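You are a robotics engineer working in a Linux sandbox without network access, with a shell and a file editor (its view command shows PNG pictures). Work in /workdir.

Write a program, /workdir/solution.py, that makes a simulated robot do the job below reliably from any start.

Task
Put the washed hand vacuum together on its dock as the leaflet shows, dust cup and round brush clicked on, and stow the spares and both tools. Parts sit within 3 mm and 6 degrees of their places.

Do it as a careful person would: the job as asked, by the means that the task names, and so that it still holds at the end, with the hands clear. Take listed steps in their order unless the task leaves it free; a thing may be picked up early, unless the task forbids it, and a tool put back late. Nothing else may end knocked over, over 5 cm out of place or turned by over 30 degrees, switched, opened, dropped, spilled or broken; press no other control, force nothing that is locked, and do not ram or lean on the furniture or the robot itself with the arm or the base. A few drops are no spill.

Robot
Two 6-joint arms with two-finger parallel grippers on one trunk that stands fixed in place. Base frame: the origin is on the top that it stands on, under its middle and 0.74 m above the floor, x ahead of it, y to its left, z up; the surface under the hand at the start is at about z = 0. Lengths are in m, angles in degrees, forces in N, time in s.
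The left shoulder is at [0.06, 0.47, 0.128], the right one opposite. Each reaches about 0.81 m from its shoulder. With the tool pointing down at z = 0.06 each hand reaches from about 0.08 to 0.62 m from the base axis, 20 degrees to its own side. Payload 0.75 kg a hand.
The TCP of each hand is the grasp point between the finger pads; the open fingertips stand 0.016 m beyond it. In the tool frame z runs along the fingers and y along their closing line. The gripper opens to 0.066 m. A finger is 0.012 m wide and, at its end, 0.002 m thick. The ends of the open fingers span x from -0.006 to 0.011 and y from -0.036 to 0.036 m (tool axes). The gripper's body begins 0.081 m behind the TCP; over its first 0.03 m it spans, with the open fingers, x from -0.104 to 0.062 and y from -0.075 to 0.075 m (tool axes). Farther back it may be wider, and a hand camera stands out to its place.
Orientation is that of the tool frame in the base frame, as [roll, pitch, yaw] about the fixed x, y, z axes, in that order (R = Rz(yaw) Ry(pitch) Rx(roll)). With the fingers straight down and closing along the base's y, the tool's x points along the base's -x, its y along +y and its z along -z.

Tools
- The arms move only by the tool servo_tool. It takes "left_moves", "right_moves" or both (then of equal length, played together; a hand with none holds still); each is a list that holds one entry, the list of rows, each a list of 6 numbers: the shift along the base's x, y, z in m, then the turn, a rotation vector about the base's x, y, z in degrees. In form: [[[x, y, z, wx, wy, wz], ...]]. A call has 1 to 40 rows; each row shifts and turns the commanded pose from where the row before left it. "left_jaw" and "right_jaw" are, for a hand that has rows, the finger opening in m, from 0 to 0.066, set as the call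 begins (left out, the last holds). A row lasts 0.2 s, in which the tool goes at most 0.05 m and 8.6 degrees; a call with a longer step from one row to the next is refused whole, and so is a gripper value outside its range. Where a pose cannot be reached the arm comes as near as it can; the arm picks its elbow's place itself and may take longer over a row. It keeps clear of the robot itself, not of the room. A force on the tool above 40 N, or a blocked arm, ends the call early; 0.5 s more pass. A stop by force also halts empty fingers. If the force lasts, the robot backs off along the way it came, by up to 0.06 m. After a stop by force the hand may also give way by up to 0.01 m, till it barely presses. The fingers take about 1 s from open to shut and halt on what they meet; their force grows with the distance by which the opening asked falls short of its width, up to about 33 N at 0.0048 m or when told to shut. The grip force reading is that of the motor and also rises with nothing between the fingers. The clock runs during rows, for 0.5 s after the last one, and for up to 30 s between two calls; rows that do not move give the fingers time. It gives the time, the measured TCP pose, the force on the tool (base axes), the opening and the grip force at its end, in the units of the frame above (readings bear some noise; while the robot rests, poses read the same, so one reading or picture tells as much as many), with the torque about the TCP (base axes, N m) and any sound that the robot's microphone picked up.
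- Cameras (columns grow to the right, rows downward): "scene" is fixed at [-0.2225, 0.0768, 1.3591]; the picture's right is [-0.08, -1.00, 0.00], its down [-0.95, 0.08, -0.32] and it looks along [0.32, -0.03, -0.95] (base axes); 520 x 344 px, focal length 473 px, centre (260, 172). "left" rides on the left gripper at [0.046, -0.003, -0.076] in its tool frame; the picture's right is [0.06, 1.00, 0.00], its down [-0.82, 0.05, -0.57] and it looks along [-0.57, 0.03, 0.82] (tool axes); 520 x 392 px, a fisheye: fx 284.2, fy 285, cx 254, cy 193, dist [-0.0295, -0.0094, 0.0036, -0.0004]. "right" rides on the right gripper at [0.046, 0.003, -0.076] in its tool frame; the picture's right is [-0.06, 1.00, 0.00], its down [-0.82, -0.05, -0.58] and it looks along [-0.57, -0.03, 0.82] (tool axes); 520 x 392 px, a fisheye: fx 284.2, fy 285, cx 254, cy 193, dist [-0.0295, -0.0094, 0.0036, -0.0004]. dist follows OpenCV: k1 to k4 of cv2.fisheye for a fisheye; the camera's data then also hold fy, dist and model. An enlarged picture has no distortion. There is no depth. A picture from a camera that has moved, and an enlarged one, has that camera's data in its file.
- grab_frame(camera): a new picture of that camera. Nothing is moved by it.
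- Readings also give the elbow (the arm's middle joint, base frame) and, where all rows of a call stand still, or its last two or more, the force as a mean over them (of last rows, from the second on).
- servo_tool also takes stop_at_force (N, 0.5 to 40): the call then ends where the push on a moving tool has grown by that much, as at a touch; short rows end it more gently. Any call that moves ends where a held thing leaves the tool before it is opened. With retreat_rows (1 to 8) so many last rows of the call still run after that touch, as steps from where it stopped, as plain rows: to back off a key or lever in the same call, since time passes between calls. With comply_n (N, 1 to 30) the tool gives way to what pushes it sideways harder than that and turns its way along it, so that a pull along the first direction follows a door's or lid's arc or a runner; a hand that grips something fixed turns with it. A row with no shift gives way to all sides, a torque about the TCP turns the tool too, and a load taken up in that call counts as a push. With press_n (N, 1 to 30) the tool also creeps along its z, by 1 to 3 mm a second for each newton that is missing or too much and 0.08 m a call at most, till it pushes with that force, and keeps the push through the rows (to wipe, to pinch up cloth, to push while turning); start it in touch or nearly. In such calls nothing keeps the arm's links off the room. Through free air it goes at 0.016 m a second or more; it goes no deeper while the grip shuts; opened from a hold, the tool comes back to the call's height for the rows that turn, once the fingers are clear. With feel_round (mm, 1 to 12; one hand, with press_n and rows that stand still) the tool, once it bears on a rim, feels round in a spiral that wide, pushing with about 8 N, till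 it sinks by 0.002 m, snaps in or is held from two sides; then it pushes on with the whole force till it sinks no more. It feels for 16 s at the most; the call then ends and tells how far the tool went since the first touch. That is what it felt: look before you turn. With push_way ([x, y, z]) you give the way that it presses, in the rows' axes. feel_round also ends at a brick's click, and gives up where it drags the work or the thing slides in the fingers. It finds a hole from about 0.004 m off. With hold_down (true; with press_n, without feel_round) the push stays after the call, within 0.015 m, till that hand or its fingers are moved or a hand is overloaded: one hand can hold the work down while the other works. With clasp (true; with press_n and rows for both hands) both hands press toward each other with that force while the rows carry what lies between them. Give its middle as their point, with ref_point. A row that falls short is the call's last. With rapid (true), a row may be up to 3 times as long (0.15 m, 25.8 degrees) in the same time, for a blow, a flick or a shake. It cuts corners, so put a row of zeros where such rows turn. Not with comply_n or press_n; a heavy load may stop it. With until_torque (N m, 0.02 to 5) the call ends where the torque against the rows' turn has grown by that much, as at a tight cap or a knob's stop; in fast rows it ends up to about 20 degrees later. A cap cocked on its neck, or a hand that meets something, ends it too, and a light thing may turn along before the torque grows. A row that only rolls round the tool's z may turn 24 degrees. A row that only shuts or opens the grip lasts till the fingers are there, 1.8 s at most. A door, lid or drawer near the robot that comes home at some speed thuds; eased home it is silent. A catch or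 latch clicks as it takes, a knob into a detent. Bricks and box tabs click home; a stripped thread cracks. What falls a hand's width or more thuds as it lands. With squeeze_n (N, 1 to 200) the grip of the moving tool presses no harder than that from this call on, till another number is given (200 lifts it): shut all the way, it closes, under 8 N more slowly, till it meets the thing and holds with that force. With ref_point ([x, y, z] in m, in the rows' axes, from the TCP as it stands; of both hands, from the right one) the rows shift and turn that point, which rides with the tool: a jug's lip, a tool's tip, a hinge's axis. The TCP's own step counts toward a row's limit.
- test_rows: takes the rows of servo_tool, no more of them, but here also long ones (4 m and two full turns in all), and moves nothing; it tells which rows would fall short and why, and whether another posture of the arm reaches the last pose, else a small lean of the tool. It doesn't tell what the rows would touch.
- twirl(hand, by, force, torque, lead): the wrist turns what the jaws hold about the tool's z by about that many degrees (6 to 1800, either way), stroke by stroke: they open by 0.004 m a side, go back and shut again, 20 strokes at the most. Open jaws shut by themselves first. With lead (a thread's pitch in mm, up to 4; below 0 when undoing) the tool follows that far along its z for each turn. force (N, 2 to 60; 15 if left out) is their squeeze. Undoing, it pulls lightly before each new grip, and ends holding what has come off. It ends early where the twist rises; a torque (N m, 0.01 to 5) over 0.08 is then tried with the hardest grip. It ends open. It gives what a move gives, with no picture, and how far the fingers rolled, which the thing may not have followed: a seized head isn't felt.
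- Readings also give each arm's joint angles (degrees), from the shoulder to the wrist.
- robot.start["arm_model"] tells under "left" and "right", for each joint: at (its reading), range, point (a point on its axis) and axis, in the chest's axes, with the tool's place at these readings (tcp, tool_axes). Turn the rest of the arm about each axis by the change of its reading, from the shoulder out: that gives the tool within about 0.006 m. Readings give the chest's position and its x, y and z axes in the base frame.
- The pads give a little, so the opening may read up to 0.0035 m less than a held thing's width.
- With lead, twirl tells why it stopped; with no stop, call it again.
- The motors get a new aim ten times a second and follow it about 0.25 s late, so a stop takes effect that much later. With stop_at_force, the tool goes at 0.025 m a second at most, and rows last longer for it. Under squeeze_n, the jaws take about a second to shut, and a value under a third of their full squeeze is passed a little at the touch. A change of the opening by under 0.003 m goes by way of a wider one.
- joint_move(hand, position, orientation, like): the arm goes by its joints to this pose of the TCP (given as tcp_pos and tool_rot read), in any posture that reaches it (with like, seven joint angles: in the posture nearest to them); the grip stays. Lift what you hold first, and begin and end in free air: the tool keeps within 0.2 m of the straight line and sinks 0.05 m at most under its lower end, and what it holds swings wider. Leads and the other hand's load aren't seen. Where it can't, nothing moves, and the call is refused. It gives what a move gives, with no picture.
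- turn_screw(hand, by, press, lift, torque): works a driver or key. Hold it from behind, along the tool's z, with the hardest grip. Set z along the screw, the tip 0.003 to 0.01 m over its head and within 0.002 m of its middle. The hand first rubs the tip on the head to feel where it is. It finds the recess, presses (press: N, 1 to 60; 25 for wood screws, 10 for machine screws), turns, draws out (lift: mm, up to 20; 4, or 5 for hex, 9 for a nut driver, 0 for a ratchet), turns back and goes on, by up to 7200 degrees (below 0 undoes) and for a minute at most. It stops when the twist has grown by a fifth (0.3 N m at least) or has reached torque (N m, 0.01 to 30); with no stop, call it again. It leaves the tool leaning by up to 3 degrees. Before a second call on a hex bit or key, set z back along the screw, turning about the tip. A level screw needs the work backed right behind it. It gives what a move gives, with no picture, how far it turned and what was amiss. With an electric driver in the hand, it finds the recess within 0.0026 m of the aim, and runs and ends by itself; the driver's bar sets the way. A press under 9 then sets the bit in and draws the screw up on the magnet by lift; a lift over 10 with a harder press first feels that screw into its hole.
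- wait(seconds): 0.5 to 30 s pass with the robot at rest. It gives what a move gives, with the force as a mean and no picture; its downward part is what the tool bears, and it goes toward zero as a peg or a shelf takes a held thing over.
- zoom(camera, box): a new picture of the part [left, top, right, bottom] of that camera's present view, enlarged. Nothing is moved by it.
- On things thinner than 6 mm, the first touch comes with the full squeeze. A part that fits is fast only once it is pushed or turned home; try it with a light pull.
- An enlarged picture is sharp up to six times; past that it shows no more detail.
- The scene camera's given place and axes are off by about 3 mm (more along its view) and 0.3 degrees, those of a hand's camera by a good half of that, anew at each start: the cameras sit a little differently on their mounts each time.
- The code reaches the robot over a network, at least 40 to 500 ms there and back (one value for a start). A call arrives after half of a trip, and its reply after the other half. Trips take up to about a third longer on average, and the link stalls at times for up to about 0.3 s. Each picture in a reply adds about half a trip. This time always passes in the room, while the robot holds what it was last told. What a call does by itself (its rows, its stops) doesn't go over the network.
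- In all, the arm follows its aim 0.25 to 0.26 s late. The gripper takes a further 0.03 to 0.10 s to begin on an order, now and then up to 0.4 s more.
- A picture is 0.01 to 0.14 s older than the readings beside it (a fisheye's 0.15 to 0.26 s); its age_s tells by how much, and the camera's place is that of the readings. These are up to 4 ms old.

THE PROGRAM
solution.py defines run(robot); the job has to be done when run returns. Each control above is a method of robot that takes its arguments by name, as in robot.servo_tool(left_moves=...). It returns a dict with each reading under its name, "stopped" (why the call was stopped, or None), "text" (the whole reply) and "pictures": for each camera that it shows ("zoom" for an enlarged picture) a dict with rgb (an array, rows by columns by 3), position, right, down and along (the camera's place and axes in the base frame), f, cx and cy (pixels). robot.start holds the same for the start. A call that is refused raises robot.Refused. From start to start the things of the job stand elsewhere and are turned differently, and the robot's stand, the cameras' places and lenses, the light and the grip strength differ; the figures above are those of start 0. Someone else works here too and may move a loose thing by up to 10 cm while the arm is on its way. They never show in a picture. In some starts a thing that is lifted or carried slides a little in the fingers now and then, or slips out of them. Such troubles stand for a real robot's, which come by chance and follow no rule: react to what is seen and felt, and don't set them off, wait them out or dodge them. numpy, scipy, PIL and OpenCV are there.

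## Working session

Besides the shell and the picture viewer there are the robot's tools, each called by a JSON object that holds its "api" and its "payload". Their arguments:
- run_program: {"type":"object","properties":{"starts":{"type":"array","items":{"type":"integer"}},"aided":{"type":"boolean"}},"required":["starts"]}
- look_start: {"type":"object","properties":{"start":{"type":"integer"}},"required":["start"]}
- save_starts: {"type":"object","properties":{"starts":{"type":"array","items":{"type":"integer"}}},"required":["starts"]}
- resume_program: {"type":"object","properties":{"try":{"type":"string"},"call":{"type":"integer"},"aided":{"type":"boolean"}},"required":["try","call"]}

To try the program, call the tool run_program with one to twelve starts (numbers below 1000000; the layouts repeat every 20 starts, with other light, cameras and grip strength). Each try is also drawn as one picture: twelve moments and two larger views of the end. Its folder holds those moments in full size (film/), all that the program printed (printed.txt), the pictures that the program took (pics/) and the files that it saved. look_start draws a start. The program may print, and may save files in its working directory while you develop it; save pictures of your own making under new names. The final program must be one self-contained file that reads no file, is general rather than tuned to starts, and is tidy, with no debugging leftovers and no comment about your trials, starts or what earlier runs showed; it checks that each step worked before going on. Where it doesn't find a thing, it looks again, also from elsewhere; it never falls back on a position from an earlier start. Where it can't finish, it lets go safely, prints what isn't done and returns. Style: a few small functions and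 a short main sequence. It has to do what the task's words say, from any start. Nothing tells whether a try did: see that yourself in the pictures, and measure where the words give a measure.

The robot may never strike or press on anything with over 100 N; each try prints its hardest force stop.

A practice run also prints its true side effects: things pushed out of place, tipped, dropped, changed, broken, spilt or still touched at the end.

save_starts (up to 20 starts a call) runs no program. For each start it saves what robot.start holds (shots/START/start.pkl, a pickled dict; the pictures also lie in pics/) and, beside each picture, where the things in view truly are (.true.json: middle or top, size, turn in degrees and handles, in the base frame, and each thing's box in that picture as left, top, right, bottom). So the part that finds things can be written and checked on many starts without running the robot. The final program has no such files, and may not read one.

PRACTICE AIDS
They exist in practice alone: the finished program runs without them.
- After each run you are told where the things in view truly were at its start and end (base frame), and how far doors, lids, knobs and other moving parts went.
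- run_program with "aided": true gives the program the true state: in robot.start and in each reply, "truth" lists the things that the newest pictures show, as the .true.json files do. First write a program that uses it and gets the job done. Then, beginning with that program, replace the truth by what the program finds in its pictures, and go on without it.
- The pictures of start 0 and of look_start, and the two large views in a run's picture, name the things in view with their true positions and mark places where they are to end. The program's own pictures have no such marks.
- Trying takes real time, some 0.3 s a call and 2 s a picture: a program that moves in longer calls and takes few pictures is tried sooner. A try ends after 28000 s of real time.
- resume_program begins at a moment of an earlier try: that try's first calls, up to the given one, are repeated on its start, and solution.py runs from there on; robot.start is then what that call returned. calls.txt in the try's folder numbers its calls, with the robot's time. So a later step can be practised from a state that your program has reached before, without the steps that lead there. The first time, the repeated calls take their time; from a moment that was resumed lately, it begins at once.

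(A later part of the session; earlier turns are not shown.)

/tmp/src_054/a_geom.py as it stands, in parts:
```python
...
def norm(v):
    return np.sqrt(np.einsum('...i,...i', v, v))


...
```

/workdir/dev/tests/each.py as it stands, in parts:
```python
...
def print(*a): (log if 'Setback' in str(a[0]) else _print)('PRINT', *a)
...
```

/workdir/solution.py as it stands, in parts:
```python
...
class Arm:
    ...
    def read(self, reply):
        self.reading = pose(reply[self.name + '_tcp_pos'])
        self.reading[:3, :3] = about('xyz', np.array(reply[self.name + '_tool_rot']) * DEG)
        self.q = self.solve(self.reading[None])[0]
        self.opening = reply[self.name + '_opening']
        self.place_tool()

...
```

View /tmp/m.png

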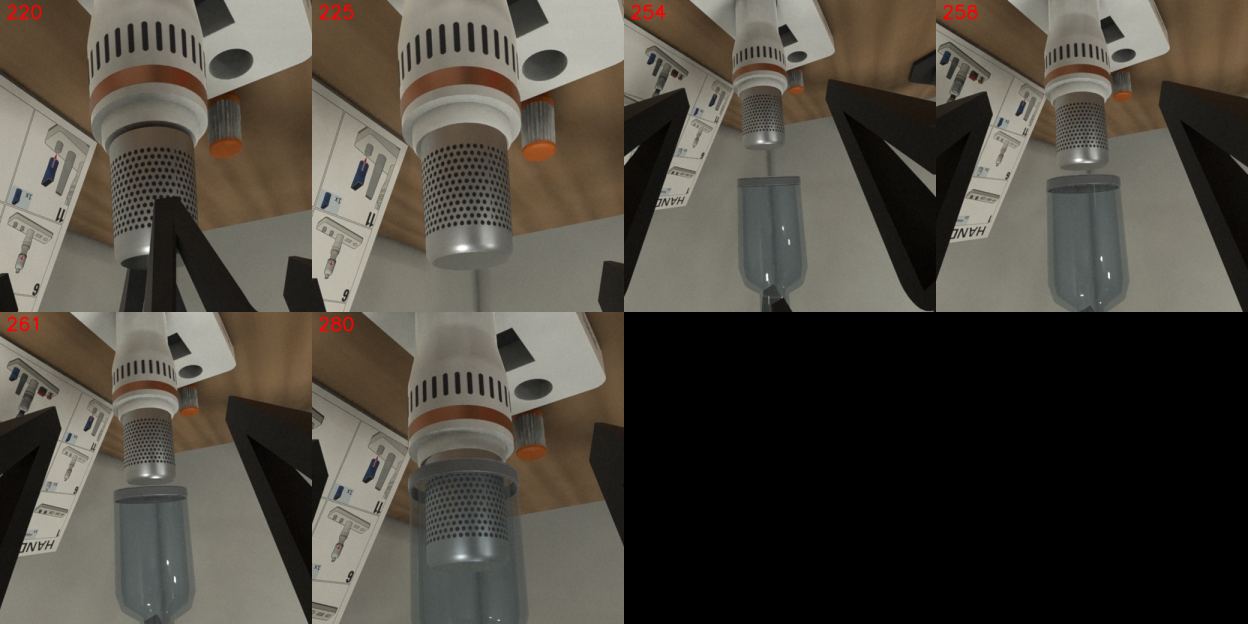

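```bash
cmp /workdir/solution.py /workdir/dev/final_061.py && echo same; wc -l /workdir/solution.py; cd /workdir && python3 -c "import ast;ast.parse(open('solution.py').read());print('ok')"; grep -n "truth\|open(\|#D" solution.py | head
```

```text
same
1895 /workdir/solution.py
ok
```

{"api": "run_program", "payload": {"starts": [340,341,342,343,344,345,346,347,348,349], "aided": false}}

```text
start 340: the program ran to its end; ended at 787 s after 623 calls; force stops 0; side effects: none; picture: runs/061_start340/film.png
truly, at the start (base frame, m): charging dock middle [0.348, 0.055, 0.026], turned -70.0 degrees; motor unit middle [0.271, 0.321, 0.067], turned -169.0 degrees; scent disc middle [0.177, 0.055, 0.006], turned 124.0 degrees; pleated filter middle [0.192, 0.304, 0.028], turned 110.0 degrees; mesh guard middle [0.512, -0.278, 0.026], turned 123.0 degrees; spare battery middle [0.135, -0.169, 0.031], turned -19.0 degrees; pleated filter middle [0.128, 0.228, 0.028], turned 161.0 degrees; crevice tool middle [0.308, -0.173, 0.058], turned 11.0 degrees; upholstery tool middle [0.463, -0.209, 0.03], turned -88.0 degrees; dust cup middle [0.098, 0.034, 0.053], turned -85.0 degrees; round dusting brush middle [0.221, -0.228, 0.028], turned -166.0 degrees; leaflet middle [0.583, 0.04, 0.133], turned -90.0 degrees
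truly, at the end (base frame, m): charging dock middle [0.348, 0.055, 0.026], turned -71.0 degrees; motor unit middle [0.347, 0.055, 0.075], turned 172.0 degrees; pleated filter middle [0.307, 0.17, 0.036], turned 130.0 degrees; mesh guard middle [0.348, 0.056, 0.167], turned 134.0 degrees; spare battery middle [0.325, 0.117, 0.039], turned -70.0 degrees; crevice tool middle [0.369, -0.004, 0.09], turned 110.0 degrees; upholstery tool middle [0.387, -0.053, 0.062], turned -71.0 degrees; dust cup middle [0.347, 0.055, 0.186], turned -65.0 degrees; round dusting brush middle [0.347, 0.055, 0.247], turned 114.0 degrees
The hand vacuum is together on its dock, and the spares and tools are stowed.

start 341: the program ran to its end; ended at 827 s after 614 calls; force stops 0; side effects: none; picture: runs/061_start341/film.png
truly, at the start (base frame, m): charging dock middle [0.33, 0.05, 0.026], turned -86.0 degrees; motor unit middle [0.186, 0.061, 0.067], turned -115.0 degrees; scent disc middle [0.178, -0.065, 0.006], turned -32.0 degrees; pleated filter middle [0.139, 0.244, 0.028], turned 131.0 degrees; mesh guard middle [0.305, -0.256, 0.026], turned 91.0 degrees; spare battery middle [0.34, -0.167, 0.031], turned 76.0 degrees; pleated filter middle [0.308, 0.364, 0.028], turned -179.0 degrees; crevice tool middle [0.108, 0.022, 0.058], turned 103.0 degrees; upholstery tool middle [0.426, -0.334, 0.03], turned -113.0 degrees; dust cup middle [0.488, 0.221, 0.053], turned 102.0 degrees; round dusting brush middle [0.147, -0.207, 0.028], turned 42.0 degrees; leaflet middle [0.546, -0.066, 0.133], turned -83.0 degrees
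truly, at the end (base frame, m): charging dock middle [0.33, 0.05, 0.026], turned -86.0 degrees; motor unit middle [0.331, 0.049, 0.075], turned -97.0 degrees; pleated filter middle [0.322, 0.171, 0.036], turned 138.0 degrees; mesh guard middle [0.331, 0.049, 0.167], turned 63.0 degrees; spare battery middle [0.326, 0.115, 0.039], turned 95.0 degrees; crevice tool middle [0.335, -0.014, 0.09], turned 94.0 degrees; upholstery tool middle [0.339, -0.065, 0.062], turned -86.0 degrees; dust cup middle [0.331, 0.049, 0.186], turned 94.0 degrees; round dusting brush middle [0.331, 0.049, 0.247], turned 77.0 degrees
The hand vacuum is together on its dock, and the spares and tools are stowed.

start 342: the program ran to its end; ended at 685 s after 550 calls; force stops 0; side effects: none; picture: runs/061_start342/film.png
truly, at the start (base frame, m): charging dock middle [0.352, 0.112, 0.026], turned -87.0 degrees; motor unit middle [0.218, 0.276, 0.067], turned 2.0 degrees; scent disc middle [0.378, -0.139, 0.006], turned 21.0 degrees; pleated filter middle [0.375, 0.309, 0.028], turned -118.0 degrees; mesh guard middle [0.225, 0.182, 0.026], turned 108.0 degrees; spare battery middle [0.241, 0.102, 0.031], turned 34.0 degrees; pleated filter middle [0.472, 0.191, 0.028], turned 76.0 degrees; crevice tool middle [0.129, -0.019, 0.058], turned -68.0 degrees; upholstery tool middle [0.253, -0.004, 0.03], turned 0.0 degrees; dust cup middle [0.503, 0.443, 0.053], turned 11.0 degrees; round dusting brush middle [0.454, -0.211, 0.028], turned -12.0 degrees; leaflet middle [0.618, 0.103, 0.133], turned -89.0 degrees
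truly, at the end (base frame, m): charging dock middle [0.352, 0.112, 0.026], turned -87.0 degrees; motor unit middle [0.353, 0.111, 0.075], turned -9.0 degrees; pleated filter middle [0.347, 0.233, 0.036], turned -142.0 degrees; mesh guard middle [0.353, 0.112, 0.167], turned 127.0 degrees; spare battery middle [0.35, 0.177, 0.039], turned -86.0 degrees; crevice tool middle [0.356, 0.048, 0.09], turned -87.0 degrees; upholstery tool middle [0.359, -0.003, 0.062], turned 93.0 degrees; dust cup middle [0.353, 0.111, 0.186], turned -24.0 degrees; round dusting brush middle [0.353, 0.111, 0.247], turned 94.0 degrees
The hand vacuum is together on its dock, and the spares and tools are stowed.

start 343: the program ran to its end; ended at 732 s after 569 calls; force stops 0; side effects: none; picture: runs/061_start343/film.png
truly, at the start (base frame, m): charging dock middle [0.334, -0.06, 0.026], turned -90.0 degrees; motor unit middle [0.366, 0.159, 0.067], turned -124.0 degrees; scent disc middle [0.445, 0.13, 0.006], turned -98.0 degrees; pleated filter middle [0.225, 0.034, 0.028], turned 153.0 degrees; mesh guard middle [0.432, -0.283, 0.026], turned -143.0 degrees; spare battery middle [0.156, 0.049, 0.031], turned 25.0 degrees; pleated filter middle [0.35, 0.348, 0.028], turned -63.0 degrees; crevice tool middle [0.295, -0.368, 0.058], turned 112.0 degrees; upholstery tool middle [0.157, -0.255, 0.03], turned -141.0 degrees; dust cup middle [0.192, 0.203, 0.053], turned -158.0 degrees; round dusting brush middle [0.441, 0.012, 0.028], turned -174.0 degrees; leaflet middle [0.583, -0.06, 0.133], turned -90.0 degrees
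truly, at the end (base frame, m): charging dock middle [0.334, -0.06, 0.026], turned -90.0 degrees; motor unit middle [0.335, -0.06, 0.075], turned -139.0 degrees; mesh guard middle [0.335, -0.06, 0.167], turned -98.0 degrees; spare battery middle [0.334, 0.005, 0.039], turned 90.0 degrees; pleated filter middle [0.335, 0.061, 0.036], turned -139.0 degrees; crevice tool middle [0.334, -0.124, 0.09], turned -90.0 degrees; upholstery tool middle [0.335, -0.176, 0.062], turned -90.0 degrees; dust cup middle [0.335, -0.06, 0.186], turned -169.0 degrees; round dusting brush middle [0.335, -0.06, 0.247], turned -162.0 degrees
The hand vacuum is together on its dock, and the spares and tools are stowed.

start 344: the program ran to its end; ended at 900 s after 645 calls; force stops 0; side effects: none; picture: runs/061_start344/film.png
truly, at the start (base frame, m): charging dock middle [0.353, 0.026, 0.026], turned 89.0 degrees; motor unit middle [0.199, 0.092, 0.067], turned 23.0 degrees; scent disc middle [0.148, 0.0, 0.006], turned 162.0 degrees; pleated filter middle [0.064, 0.219, 0.028], turned -149.0 degrees; mesh guard middle [0.221, 0.272, 0.026], turned 77.0 degrees; spare battery middle [0.32, -0.203, 0.031], turned 130.0 degrees; pleated filter middle [0.176, -0.13, 0.028], turned -96.0 degrees; crevice tool middle [0.418, -0.183, 0.058], turned -156.0 degrees; upholstery tool middle [0.221, -0.041, 0.03], turned 18.0 degrees; dust cup middle [0.336, 0.23, 0.053], turned -25.0 degrees; round dusting brush middle [0.347, -0.286, 0.028], turned -131.0 degrees; leaflet middle [0.564, 0.016, 0.133], turned -92.0 degrees
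truly, at the end (base frame, m): charging dock middle [0.353, 0.026, 0.026], turned 89.0 degrees; motor unit middle [0.353, 0.026, 0.075], turned 36.0 degrees; pleated filter middle [0.35, -0.095, 0.036], turned 149.0 degrees; mesh guard middle [0.352, 0.026, 0.167], turned 17.0 degrees; spare battery middle [0.352, -0.039, 0.039], turned -91.0 degrees; crevice tool middle [0.354, 0.089, 0.09], turned -91.0 degrees; upholstery tool middle [0.356, 0.143, 0.062], turned -91.0 degrees; dust cup middle [0.353, 0.026, 0.186], turned -72.0 degrees; round dusting brush middle [0.353, 0.026, 0.247], turned 147.0 degrees
The hand vacuum is together on its dock, and the spares and tools are stowed.

start 345: the program ran to its end; ended at 1009 s after 649 calls; force stops 0; side effects: none; picture: runs/061_start345/film.png
truly, at the start (base frame, m): charging dock middle [0.334, 0.04, 0.026], turned -90.0 degrees; motor unit middle [0.219, 0.308, 0.067], turned 1.0 degrees; scent disc middle [0.432, -0.059, 0.006], turned 61.0 degrees; pleated filter middle [0.158, 0.117, 0.028], turned 169.0 degrees; mesh guard middle [0.284, -0.18, 0.026], turned -130.0 degrees; spare battery middle [0.36, -0.157, 0.031], turned -7.0 degrees; pleated filter middle [0.223, 0.167, 0.028], turned 151.0 degrees; crevice tool middle [0.241, 0.004, 0.058], turned 6.0 degrees; upholstery tool middle [0.309, -0.256, 0.03], turned -5.0 degrees; dust cup middle [0.305, 0.326, 0.053], turned -70.0 degrees; round dusting brush middle [0.1, -0.037, 0.028], turned -96.0 degrees; leaflet middle [0.573, -0.004, 0.133], turned -88.0 degrees
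truly, at the end (base frame, m): charging dock middle [0.334, 0.04, 0.026], turned -90.0 degrees; motor unit middle [0.334, 0.039, 0.075], turned -18.0 degrees; pleated filter middle [0.335, 0.161, 0.036], turned 159.0 degrees; mesh guard middle [0.334, 0.039, 0.167], turned -74.0 degrees; spare battery middle [0.334, 0.105, 0.039], turned 90.0 degrees; crevice tool middle [0.334, -0.024, 0.09], turned 90.0 degrees; upholstery tool middle [0.335, -0.076, 0.062], turned 90.0 degrees; dust cup middle [0.334, 0.039, 0.186], turned -123.0 degrees; round dusting brush middle [0.334, 0.039, 0.247], turned -34.0 degrees
The hand vacuum is together on its dock, and the spares and tools are stowed.

start 346: the program ran to its end; ended at 786 s after 604 calls; force stops 0; side effects: none; picture: runs/061_start346/film.png
truly, at the start (base frame, m): charging dock middle [0.384, 0.05, 0.026], turned -83.0 degrees; motor unit middle [0.411, 0.43, 0.067], turned -81.0 degrees; scent disc middle [0.217, 0.261, 0.006], turned -89.0 degrees; pleated filter middle [0.43, 0.316, 0.028], turned 50.0 degrees; mesh guard middle [0.253, 0.17, 0.026], turned -54.0 degrees; spare battery middle [0.199, 0.049, 0.031], turned 74.0 degrees; pleated filter middle [0.301, 0.314, 0.028], turned 4.0 degrees; crevice tool middle [0.221, -0.139, 0.058], turned 173.0 degrees; upholstery tool middle [0.307, -0.233, 0.03], turned -29.0 degrees; dust cup middle [0.16, 0.162, 0.053], turned 26.0 degrees; round dusting brush middle [0.244, -0.046, 0.028], turned 80.0 degrees; leaflet middle [0.576, 0.015, 0.133], turned -90.0 degrees
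truly, at the end (base frame, m): charging dock middle [0.385, 0.05, 0.026], turned -83.0 degrees; motor unit middle [0.385, 0.049, 0.075], turned -132.0 degrees; mesh guard middle [0.385, 0.049, 0.167], turned -3.0 degrees; spare battery middle [0.378, 0.114, 0.039], turned 97.0 degrees; pleated filter middle [0.371, 0.17, 0.036], turned 11.0 degrees; crevice tool middle [0.392, -0.014, 0.09], turned -84.0 degrees; upholstery tool middle [0.398, -0.065, 0.062], turned -84.0 degrees; dust cup middle [0.385, 0.049, 0.186], turned 17.0 degrees; round dusting brush middle [0.385, 0.049, 0.247], turned 69.0 degrees
The hand vacuum is together on its dock, and the spares and tools are stowed.

start 347: the program ran to its end; ended at 1121 s after 672 calls; force stops 0; side effects: none; picture: runs/061_start347/film.png
truly, at the start (base frame, m): charging dock middle [0.345, 0.02, 0.026], turned -91.0 degrees; motor unit middle [0.477, 0.181, 0.067], turned -154.0 degrees; scent disc middle [0.384, 0.269, 0.006], turned -24.0 degrees; pleated filter middle [0.264, 0.256, 0.028], turned -69.0 degrees; mesh guard middle [0.164, 0.089, 0.026], turned 160.0 degrees; spare battery middle [0.222, -0.334, 0.031], turned -35.0 degrees; pleated filter middle [0.173, -0.037, 0.028], turned 155.0 degrees; crevice tool middle [0.249, -0.027, 0.058], turned 89.0 degrees; upholstery tool middle [0.384, -0.18, 0.03], turned -13.0 degrees; dust cup middle [0.535, 0.331, 0.053], turned 59.0 degrees; round dusting brush middle [0.399, -0.27, 0.028], turned -89.0 degrees; leaflet middle [0.633, -0.01, 0.133], turned -90.0 degrees
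truly, at the end (base frame, m): charging dock middle [0.345, 0.02, 0.026], turned -91.0 degrees; motor unit middle [0.345, 0.019, 0.075], turned -178.0 degrees; pleated filter middle [0.348, 0.141, 0.036], turned -42.0 degrees; mesh guard middle [0.345, 0.019, 0.167], turned -163.0 degrees; spare battery middle [0.347, 0.085, 0.039], turned 89.0 degrees; crevice tool middle [0.345, -0.044, 0.09], turned 89.0 degrees; upholstery tool middle [0.343, -0.096, 0.062], turned 89.0 degrees; dust cup middle [0.345, 0.019, 0.186], turned 26.0 degrees; round dusting brush middle [0.345, 0.019, 0.247], turned -165.0 degrees
Setback: the battery slipped out of the fingers.
The hand vacuum is together on its dock, and the spares and tools are stowed.

start 348: the program ran to its end; ended at 1272 s after 719 calls; force stops 0; side effects: none; picture: runs/061_start348/film.png
truly, at the start (base frame, m): charging dock middle [0.425, -0.053, 0.026], turned -90.0 degrees; motor unit middle [0.169, 0.091, 0.067], turned -46.0 degrees; scent disc middle [0.401, 0.264, 0.006], turned -60.0 degrees; mesh guard middle [0.088, -0.127, 0.026], turned 123.0 degrees; spare battery middle [0.14, -0.278, 0.031], turned 20.0 degrees; pleated filter middle [0.29, 0.178, 0.028], turned -108.0 degrees; crevice tool middle [0.398, -0.362, 0.058], turned -92.0 degrees; upholstery tool middle [0.335, -0.385, 0.03], turned 73.0 degrees; dust cup middle [0.213, 0.2, 0.053], turned 114.0 degrees; round dusting brush middle [0.286, -0.119, 0.028], turned 48.0 degrees; leaflet middle [0.621, -0.036, 0.133], turned -87.0 degrees
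truly, at the end (base frame, m): charging dock middle [0.425, -0.053, 0.026], turned -90.0 degrees; motor unit middle [0.425, -0.053, 0.075], turned -79.0 degrees; mesh guard middle [0.426, -0.051, 0.167], turned 121.0 degrees; spare battery middle [0.426, 0.012, 0.039], turned 90.0 degrees; pleated filter middle [0.426, 0.068, 0.036], turned -135.0 degrees; crevice tool middle [0.425, -0.116, 0.09], turned -90.0 degrees; upholstery tool middle [0.425, -0.169, 0.062], turned 90.0 degrees; dust cup middle [0.425, -0.053, 0.186], turned 78.0 degrees; round dusting brush middle [0.425, -0.053, 0.247], turned 137.0 degrees
Setback: the cup slipped out of the fingers.
The hand vacuum is together on its dock, and the spares and tools are stowed.

start 349: the program ran to its end; ended at 781 s after 617 calls; force stops 0; side effects: none; picture: runs/061_start349/film.png
truly, at the start (base frame, m): charging dock middle [0.239, 0.045, 0.026], turned 90.0 degrees; motor unit middle [0.308, 0.426, 0.067], turned 111.0 degrees; scent disc middle [0.15, 0.254, 0.006], turned -129.0 degrees; pleated filter middle [0.234, 0.331, 0.028], turned 14.0 degrees; mesh guard middle [0.088, 0.243, 0.026], turned 12.0 degrees; spare battery middle [0.116, 0.162, 0.031], turned 56.0 degrees; pleated filter middle [0.355, 0.244, 0.028], turned 124.0 degrees; crevice tool middle [0.356, -0.002, 0.058], turned -96.0 degrees; upholstery tool middle [0.088, 0.02, 0.03], turned 41.0 degrees; dust cup middle [0.006, 0.251, 0.053], turned -29.0 degrees; round dusting brush middle [0.298, -0.18, 0.028], turned 172.0 degrees; leaflet middle [0.52, 0.12, 0.133], turned -92.0 degrees
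truly, at the end (base frame, m): charging dock middle [0.239, 0.045, 0.026], turned 90.0 degrees; motor unit middle [0.239, 0.044, 0.075], turned 63.0 degrees; pleated filter middle [0.24, -0.076, 0.036], turned -171.0 degrees; mesh guard middle [0.239, 0.045, 0.167], turned 85.0 degrees; spare battery middle [0.24, -0.02, 0.039], turned 90.0 degrees; crevice tool middle [0.239, 0.109, 0.09], turned -89.0 degrees; upholstery tool middle [0.239, 0.161, 0.062], turned 91.0 degrees; dust cup middle [0.239, 0.044, 0.186], turned 16.0 degrees; round dusting brush middle [0.239, 0.044, 0.247], turned 75.0 degrees
Setback: the brush is not where it was.
The hand vacuum is together on its dock, and the spares and tools are stowed.
```

```bash
cd /workdir/dev && ls ../runs/061_start340 && sed -n 1,60p hidden.py && python3 hidden.py 061 340:0.347,0.055 341:0.331,0.049 342:0.353,0.111 343:0.335,-0.06 344:0.353,0.026 345:0.334,0.039 346:0.385,0.049 347:0.345,0.019 348:0.425,-0.053 349:0.239,0.044
```

```text
calls.txt
film
film.png
pics
printed.txt
solution.py
import sys,glob,json,re,numpy as np
from PIL import Image,ImageDraw
run=int(sys.argv[1]); D={int(a.split(':')[0]):[float(v) for v in a.split(':')[1].split(',')] for a in sys.argv[2:]}
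M=Image.new('RGB',(200*6,200*((2*len(D)+5)//6)))
for i,(s,d) in enumerate(D.items()):
    best=[None,None]
    for j in sorted(glob.glob('/workdir/runs/%03d_start%d/pics/*_zoom.json'%(run,s))):
        c=json.load(open(j)); im=None
        if int(j.split('/')[-1].split('_')[0])>480: continue
        for k,z in enumerate([0.129,0.184]):
            v=np.array([*d,z])-c['position']; x,y,w=[v@c[a] for a in('right','down','along')]
            if w<0.02: continue
            u,r=c['cx']+c['f']*x/w,c['cy']+c['f']*y/w
            im=im or Image.open(j[:-5]+'.png')
            if c['f']/w<1500 or not(30<u<im.width-30 and 30<r<im.height-30): continue
            h=c['f']*0.04/w; crop=im.convert('RGB').crop((int(u-h),int(r-h*0.8),int(u+h),int(r+h*1.2))).resize((200,200))
            a=np.asarray(crop).astype(float)[45:115,65:135]+5; R,G,B=a.transpose(2,0,1)
            n=((G>1.2*R)&(G>1.08*B)).sum() if k==0 else ((R>2.6*B)&(R>1.6*G)).sum()/12
            if n>60: best[k]=(crop,j)
    for k,b in enumerate(best):
        n=2*i+k
        if b: ImageDraw.Draw(b[0]).text((3,3),'%d %s'%(s,b[1].split('/')[-1][:3]),fill='yellow'); M.paste(b[0],(n%6*200,n//6*200))
M.save('/tmp/m.png')
```

View /workdir/runs/061_start348/film.png

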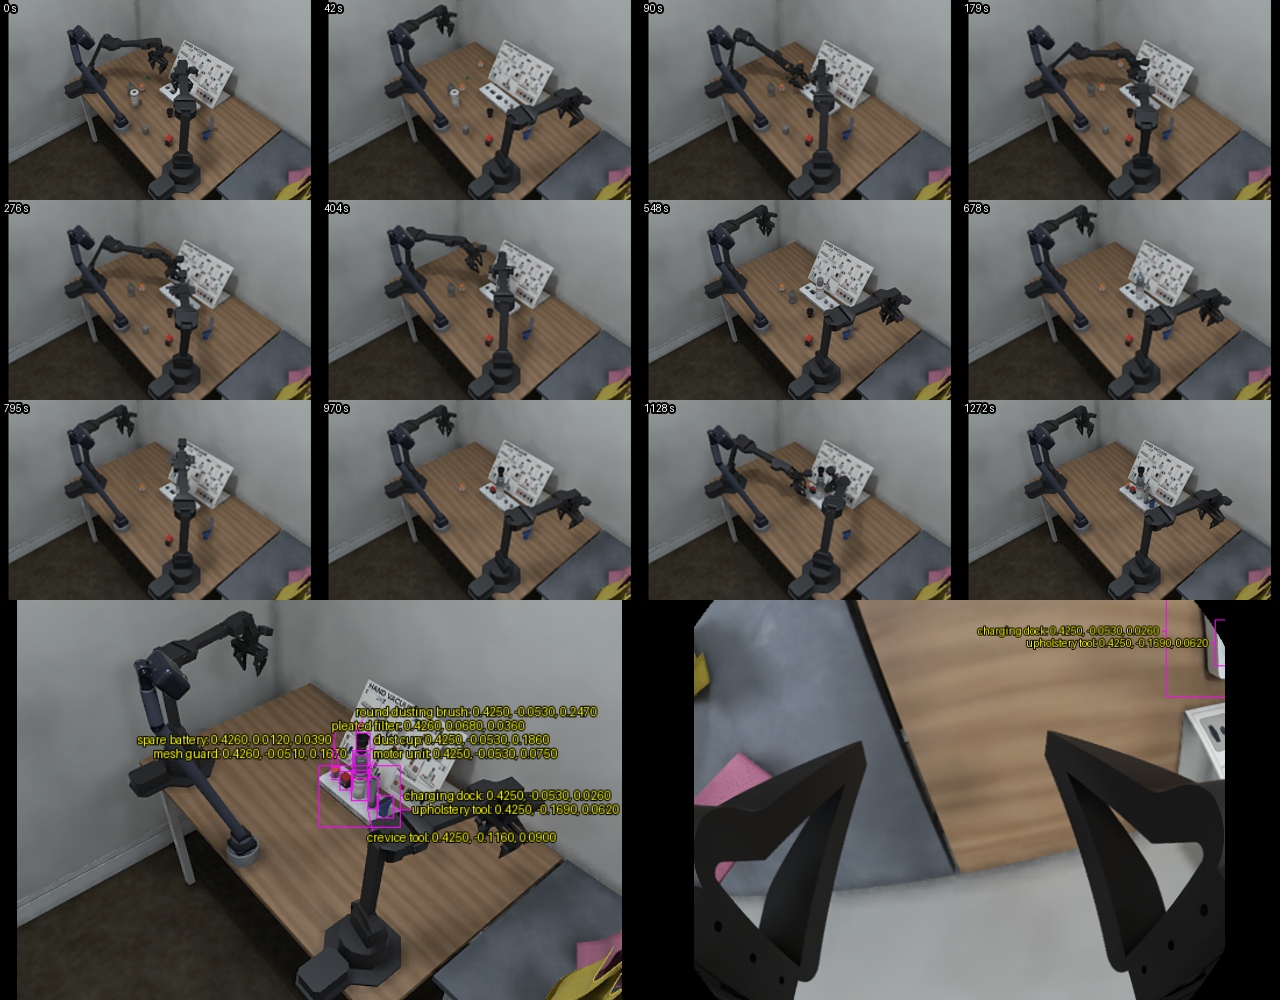

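View /tmp/m.png

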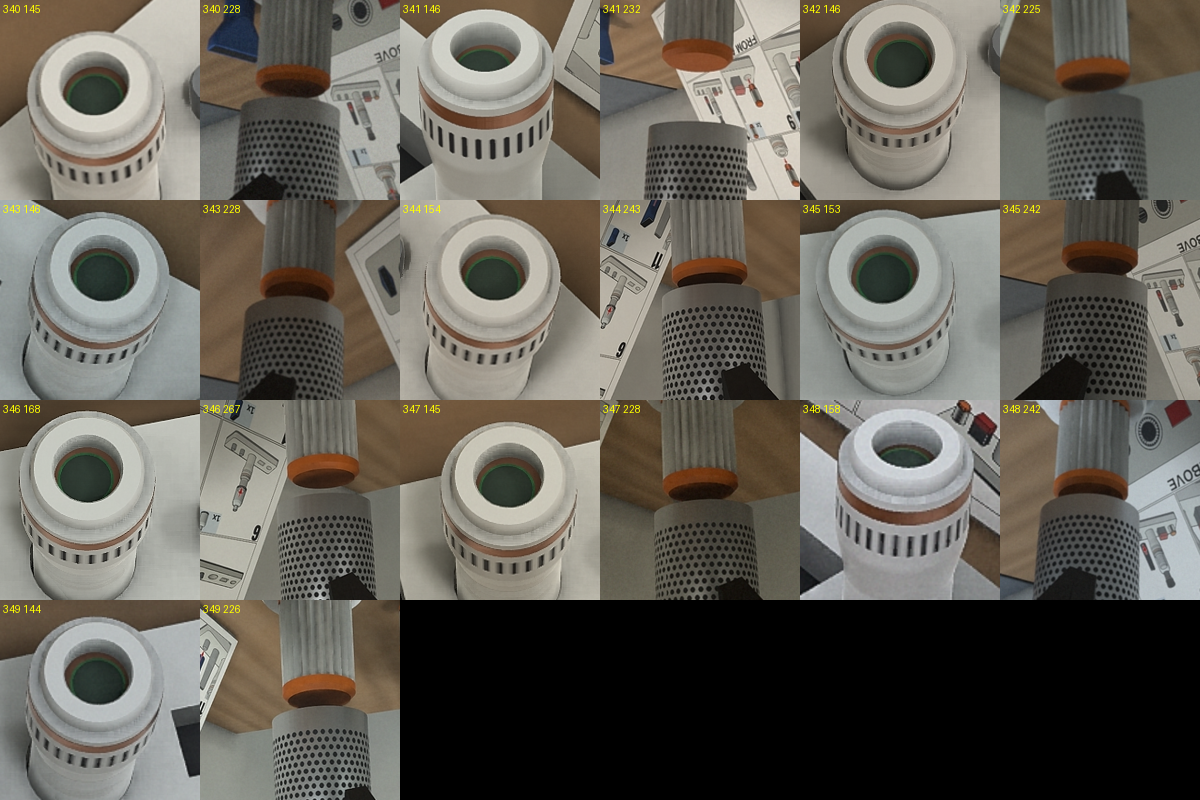

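```bash
cd /workdir/dev && cat > endcheck.py <<'E'
import numpy as np,sys
# start: dock(x,y,yaw), motor, guard, cup, brush, battery(x,y,yaw), spare, crevice(x,y,yaw), uph(x,y,yaw)
exec(open(sys.argv[1]).read())
off=dict(motor=0,guard=0,cup=0,brush=0,battery=-.066,spare=-.122,crevice=.064,uph=.116)
for s,v in D.items():
    d=v[0]; u=np.array([np.cos(np.radians(d[2])),np.sin(np.radians(d[2]))]); out=[]
    for (k,o),p in zip(off.items(),v[1:]):
        e=np.linalg.norm(np.array(p[:2])-d[:2]-o*u)*1000
        out.append('%s %.1f'%(k,e)+('/%d'%abs((p[2]-d[2]+90)%180-90) if len(p)>2 else ''))
    print(s,' '.join(out))
E
cat > e061.txt <<'E'
D={340:[(.348,.055,-71),(.347,.055),(.348,.056),(.347,.055),(.347,.055),(.325,.117,-70),(.307,.17),(.369,-.004,110),(.387,-.053,-71)],
341:[(.33,.05,-86),(.331,.049),(.331,.049),(.331,.049),(.331,.049),(.326,.115,95),(.322,.171),(.335,-.014,94),(.339,-.065,-86)],
342:[(.352,.112,-87),(.353,.111),(.353,.112),(.353,.111),(.353,.111),(.35,.177,-86),(.347,.233),(.356,.048,-87),(.359,-.003,93)],
343:[(.334,-.06,-90),(.335,-.06),(.335,-.06),(.335,-.06),(.335,-.06),(.334,.005,90),(.335,.061),(.334,-.124,-90),(.335,-.176,-90)],
344:[(.353,.026,89),(.353,.026),(.352,.026),(.353,.026),(.353,.026),(.352,-.039,-91),(.35,-.095),(.354,.089,-91),(.356,.143,-91)],
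345:[(.334,.04,-90),(.334,.039),(.334,.039),(.334,.039),(.334,.039),(.334,.105,90),(.335,.161),(.334,-.024,90),(.335,-.076,90)],
346:[(.385,.05,-83),(.385,.049),(.385,.049),(.385,.049),(.385,.049),(.378,.114,97),(.371,.17),(.392,-.014,-84),(.398,-.065,-84)],
347:[(.345,.02,-91),(.345,.019),(.345,.019),(.345,.019),(.345,.019),(.347,.085,89),(.348,.141),(.345,-.044,89),(.343,-.096,89)],
348:[(.425,-.053,-90),(.425,-.053),(.426,-.051),(.425,-.053),(.425,-.053),(.426,.012,90),(.426,.068),(.425,-.116,-90),(.425,-.169,90)],
349:[(.239,.045,90),(.239,.044),(.239,.045),(.239,.044),(.239,.044),(.24,-.02,90),(.24,-.076),(.239,.109,-89),(.239,.161,91)]}
E
python3 endcheck.py e061.txt; for s in 340 341 342 343 344 345 346 347 348 349; do echo $s clicks $(grep -ci "click" ../runs/061_start$s/calls.txt) thuds $(grep -ci "thud" ../runs/061_start$s/calls.txt); done; head -c 600 ../runs/061_start340/calls.txt
```

```text
340 motor 1.0 guard 1.0 cup 1.0 brush 1.0 battery 1.6/1 spare 1.3 crevice 1.5/1 uph 2.1/0
341 motor 1.4 guard 1.4 cup 1.4 brush 1.4 battery 1.0/1 spare 0.9 crevice 0.6/0 uph 1.2/0
342 motor 1.4 guard 1.0 cup 1.4 brush 1.4 battery 1.7/1 spare 1.6 crevice 0.7/0 uph 1.3/0
343 motor 1.0 guard 1.0 cup 1.0 brush 1.0 battery 1.0/0 spare 1.4 crevice 0.0/0 uph 1.0/0
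344 motor 0.0 guard 1.0 cup 0.0 brush 0.0 battery 1.0/0 spare 1.3 crevice 1.0/0 uph 1.4/0
345 motor 1.0 guard 1.0 cup 1.0 brush 1.0 battery 1.0/0 spare 1.4 crevice 0.0/0 uph 1.0/0
346 motor 1.0 guard 1.0 cup 1.0 brush 1.0 battery 1.8/0 spare 1.4 crevice 0.9/1 uph 1.1/1
347 motor 1.0 guard 1.0 cup 1.0 brush 1.0 battery 1.3/0 spare 1.3 crevice 1.1/0 uph 0.0/0
348 motor 0.0 guard 2.2 cup 0.0 brush 0.0 battery 1.4/0 spare 1.4 crevice 1.0/0 uph 0.0/0
349 motor 1.0 guard 0.0 cup 1.0 brush 1.0 battery 1.4/0 spare 1.4 crevice 0.0/1 uph 0.0/1
340 clicks 0 thuds 0
341 clicks 0 thuds 0
342 clicks 0 thuds 0
343 clicks 0 thuds 0
344 clicks 0 thuds 0
345 clicks 0 thuds 0
346 clicks 0 thuds 0
347 clicks 0 thuds 0
348 clicks 0 thuds 0
349 clicks 0 thuds 0
1 4.0 s servo_tool
2 7.7 s servo_tool
3 7.7 s grab_frame
4 7.9 s grab_frame
5 8.7 s zoom
6 10.4 s zoom
7 10.8 s zoom
8 11.4 s zoom
9 12.1 s zoom
10 12.6 s zoom
11 12.9 s zoom
12 13.1 s zoom
13 13.4 s zoom
14 13.6 s zoom
15 13.9 s zoom
16 14.5 s zoom
17 14.9 s zoom
18 18.3 s servo_tool
19 18.3 s grab_frame
20 20.1 s servo_tool
21 20.1 s grab_frame
22 21.8 s servo_tool
23 21.9 s zoom
24 23.4 s servo_tool
25 23.5 s zoom
26 25.1 s servo_tool
27 26.6 s servo_tool
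28 28.5 s servo_tool
29 28.6 s grab_frame
30 32.2 s servo_tool
31 32.2 s grab_frame
32 37.7 s servo_tool
33 37.8 s grab_frame
34 38.1 s g
```

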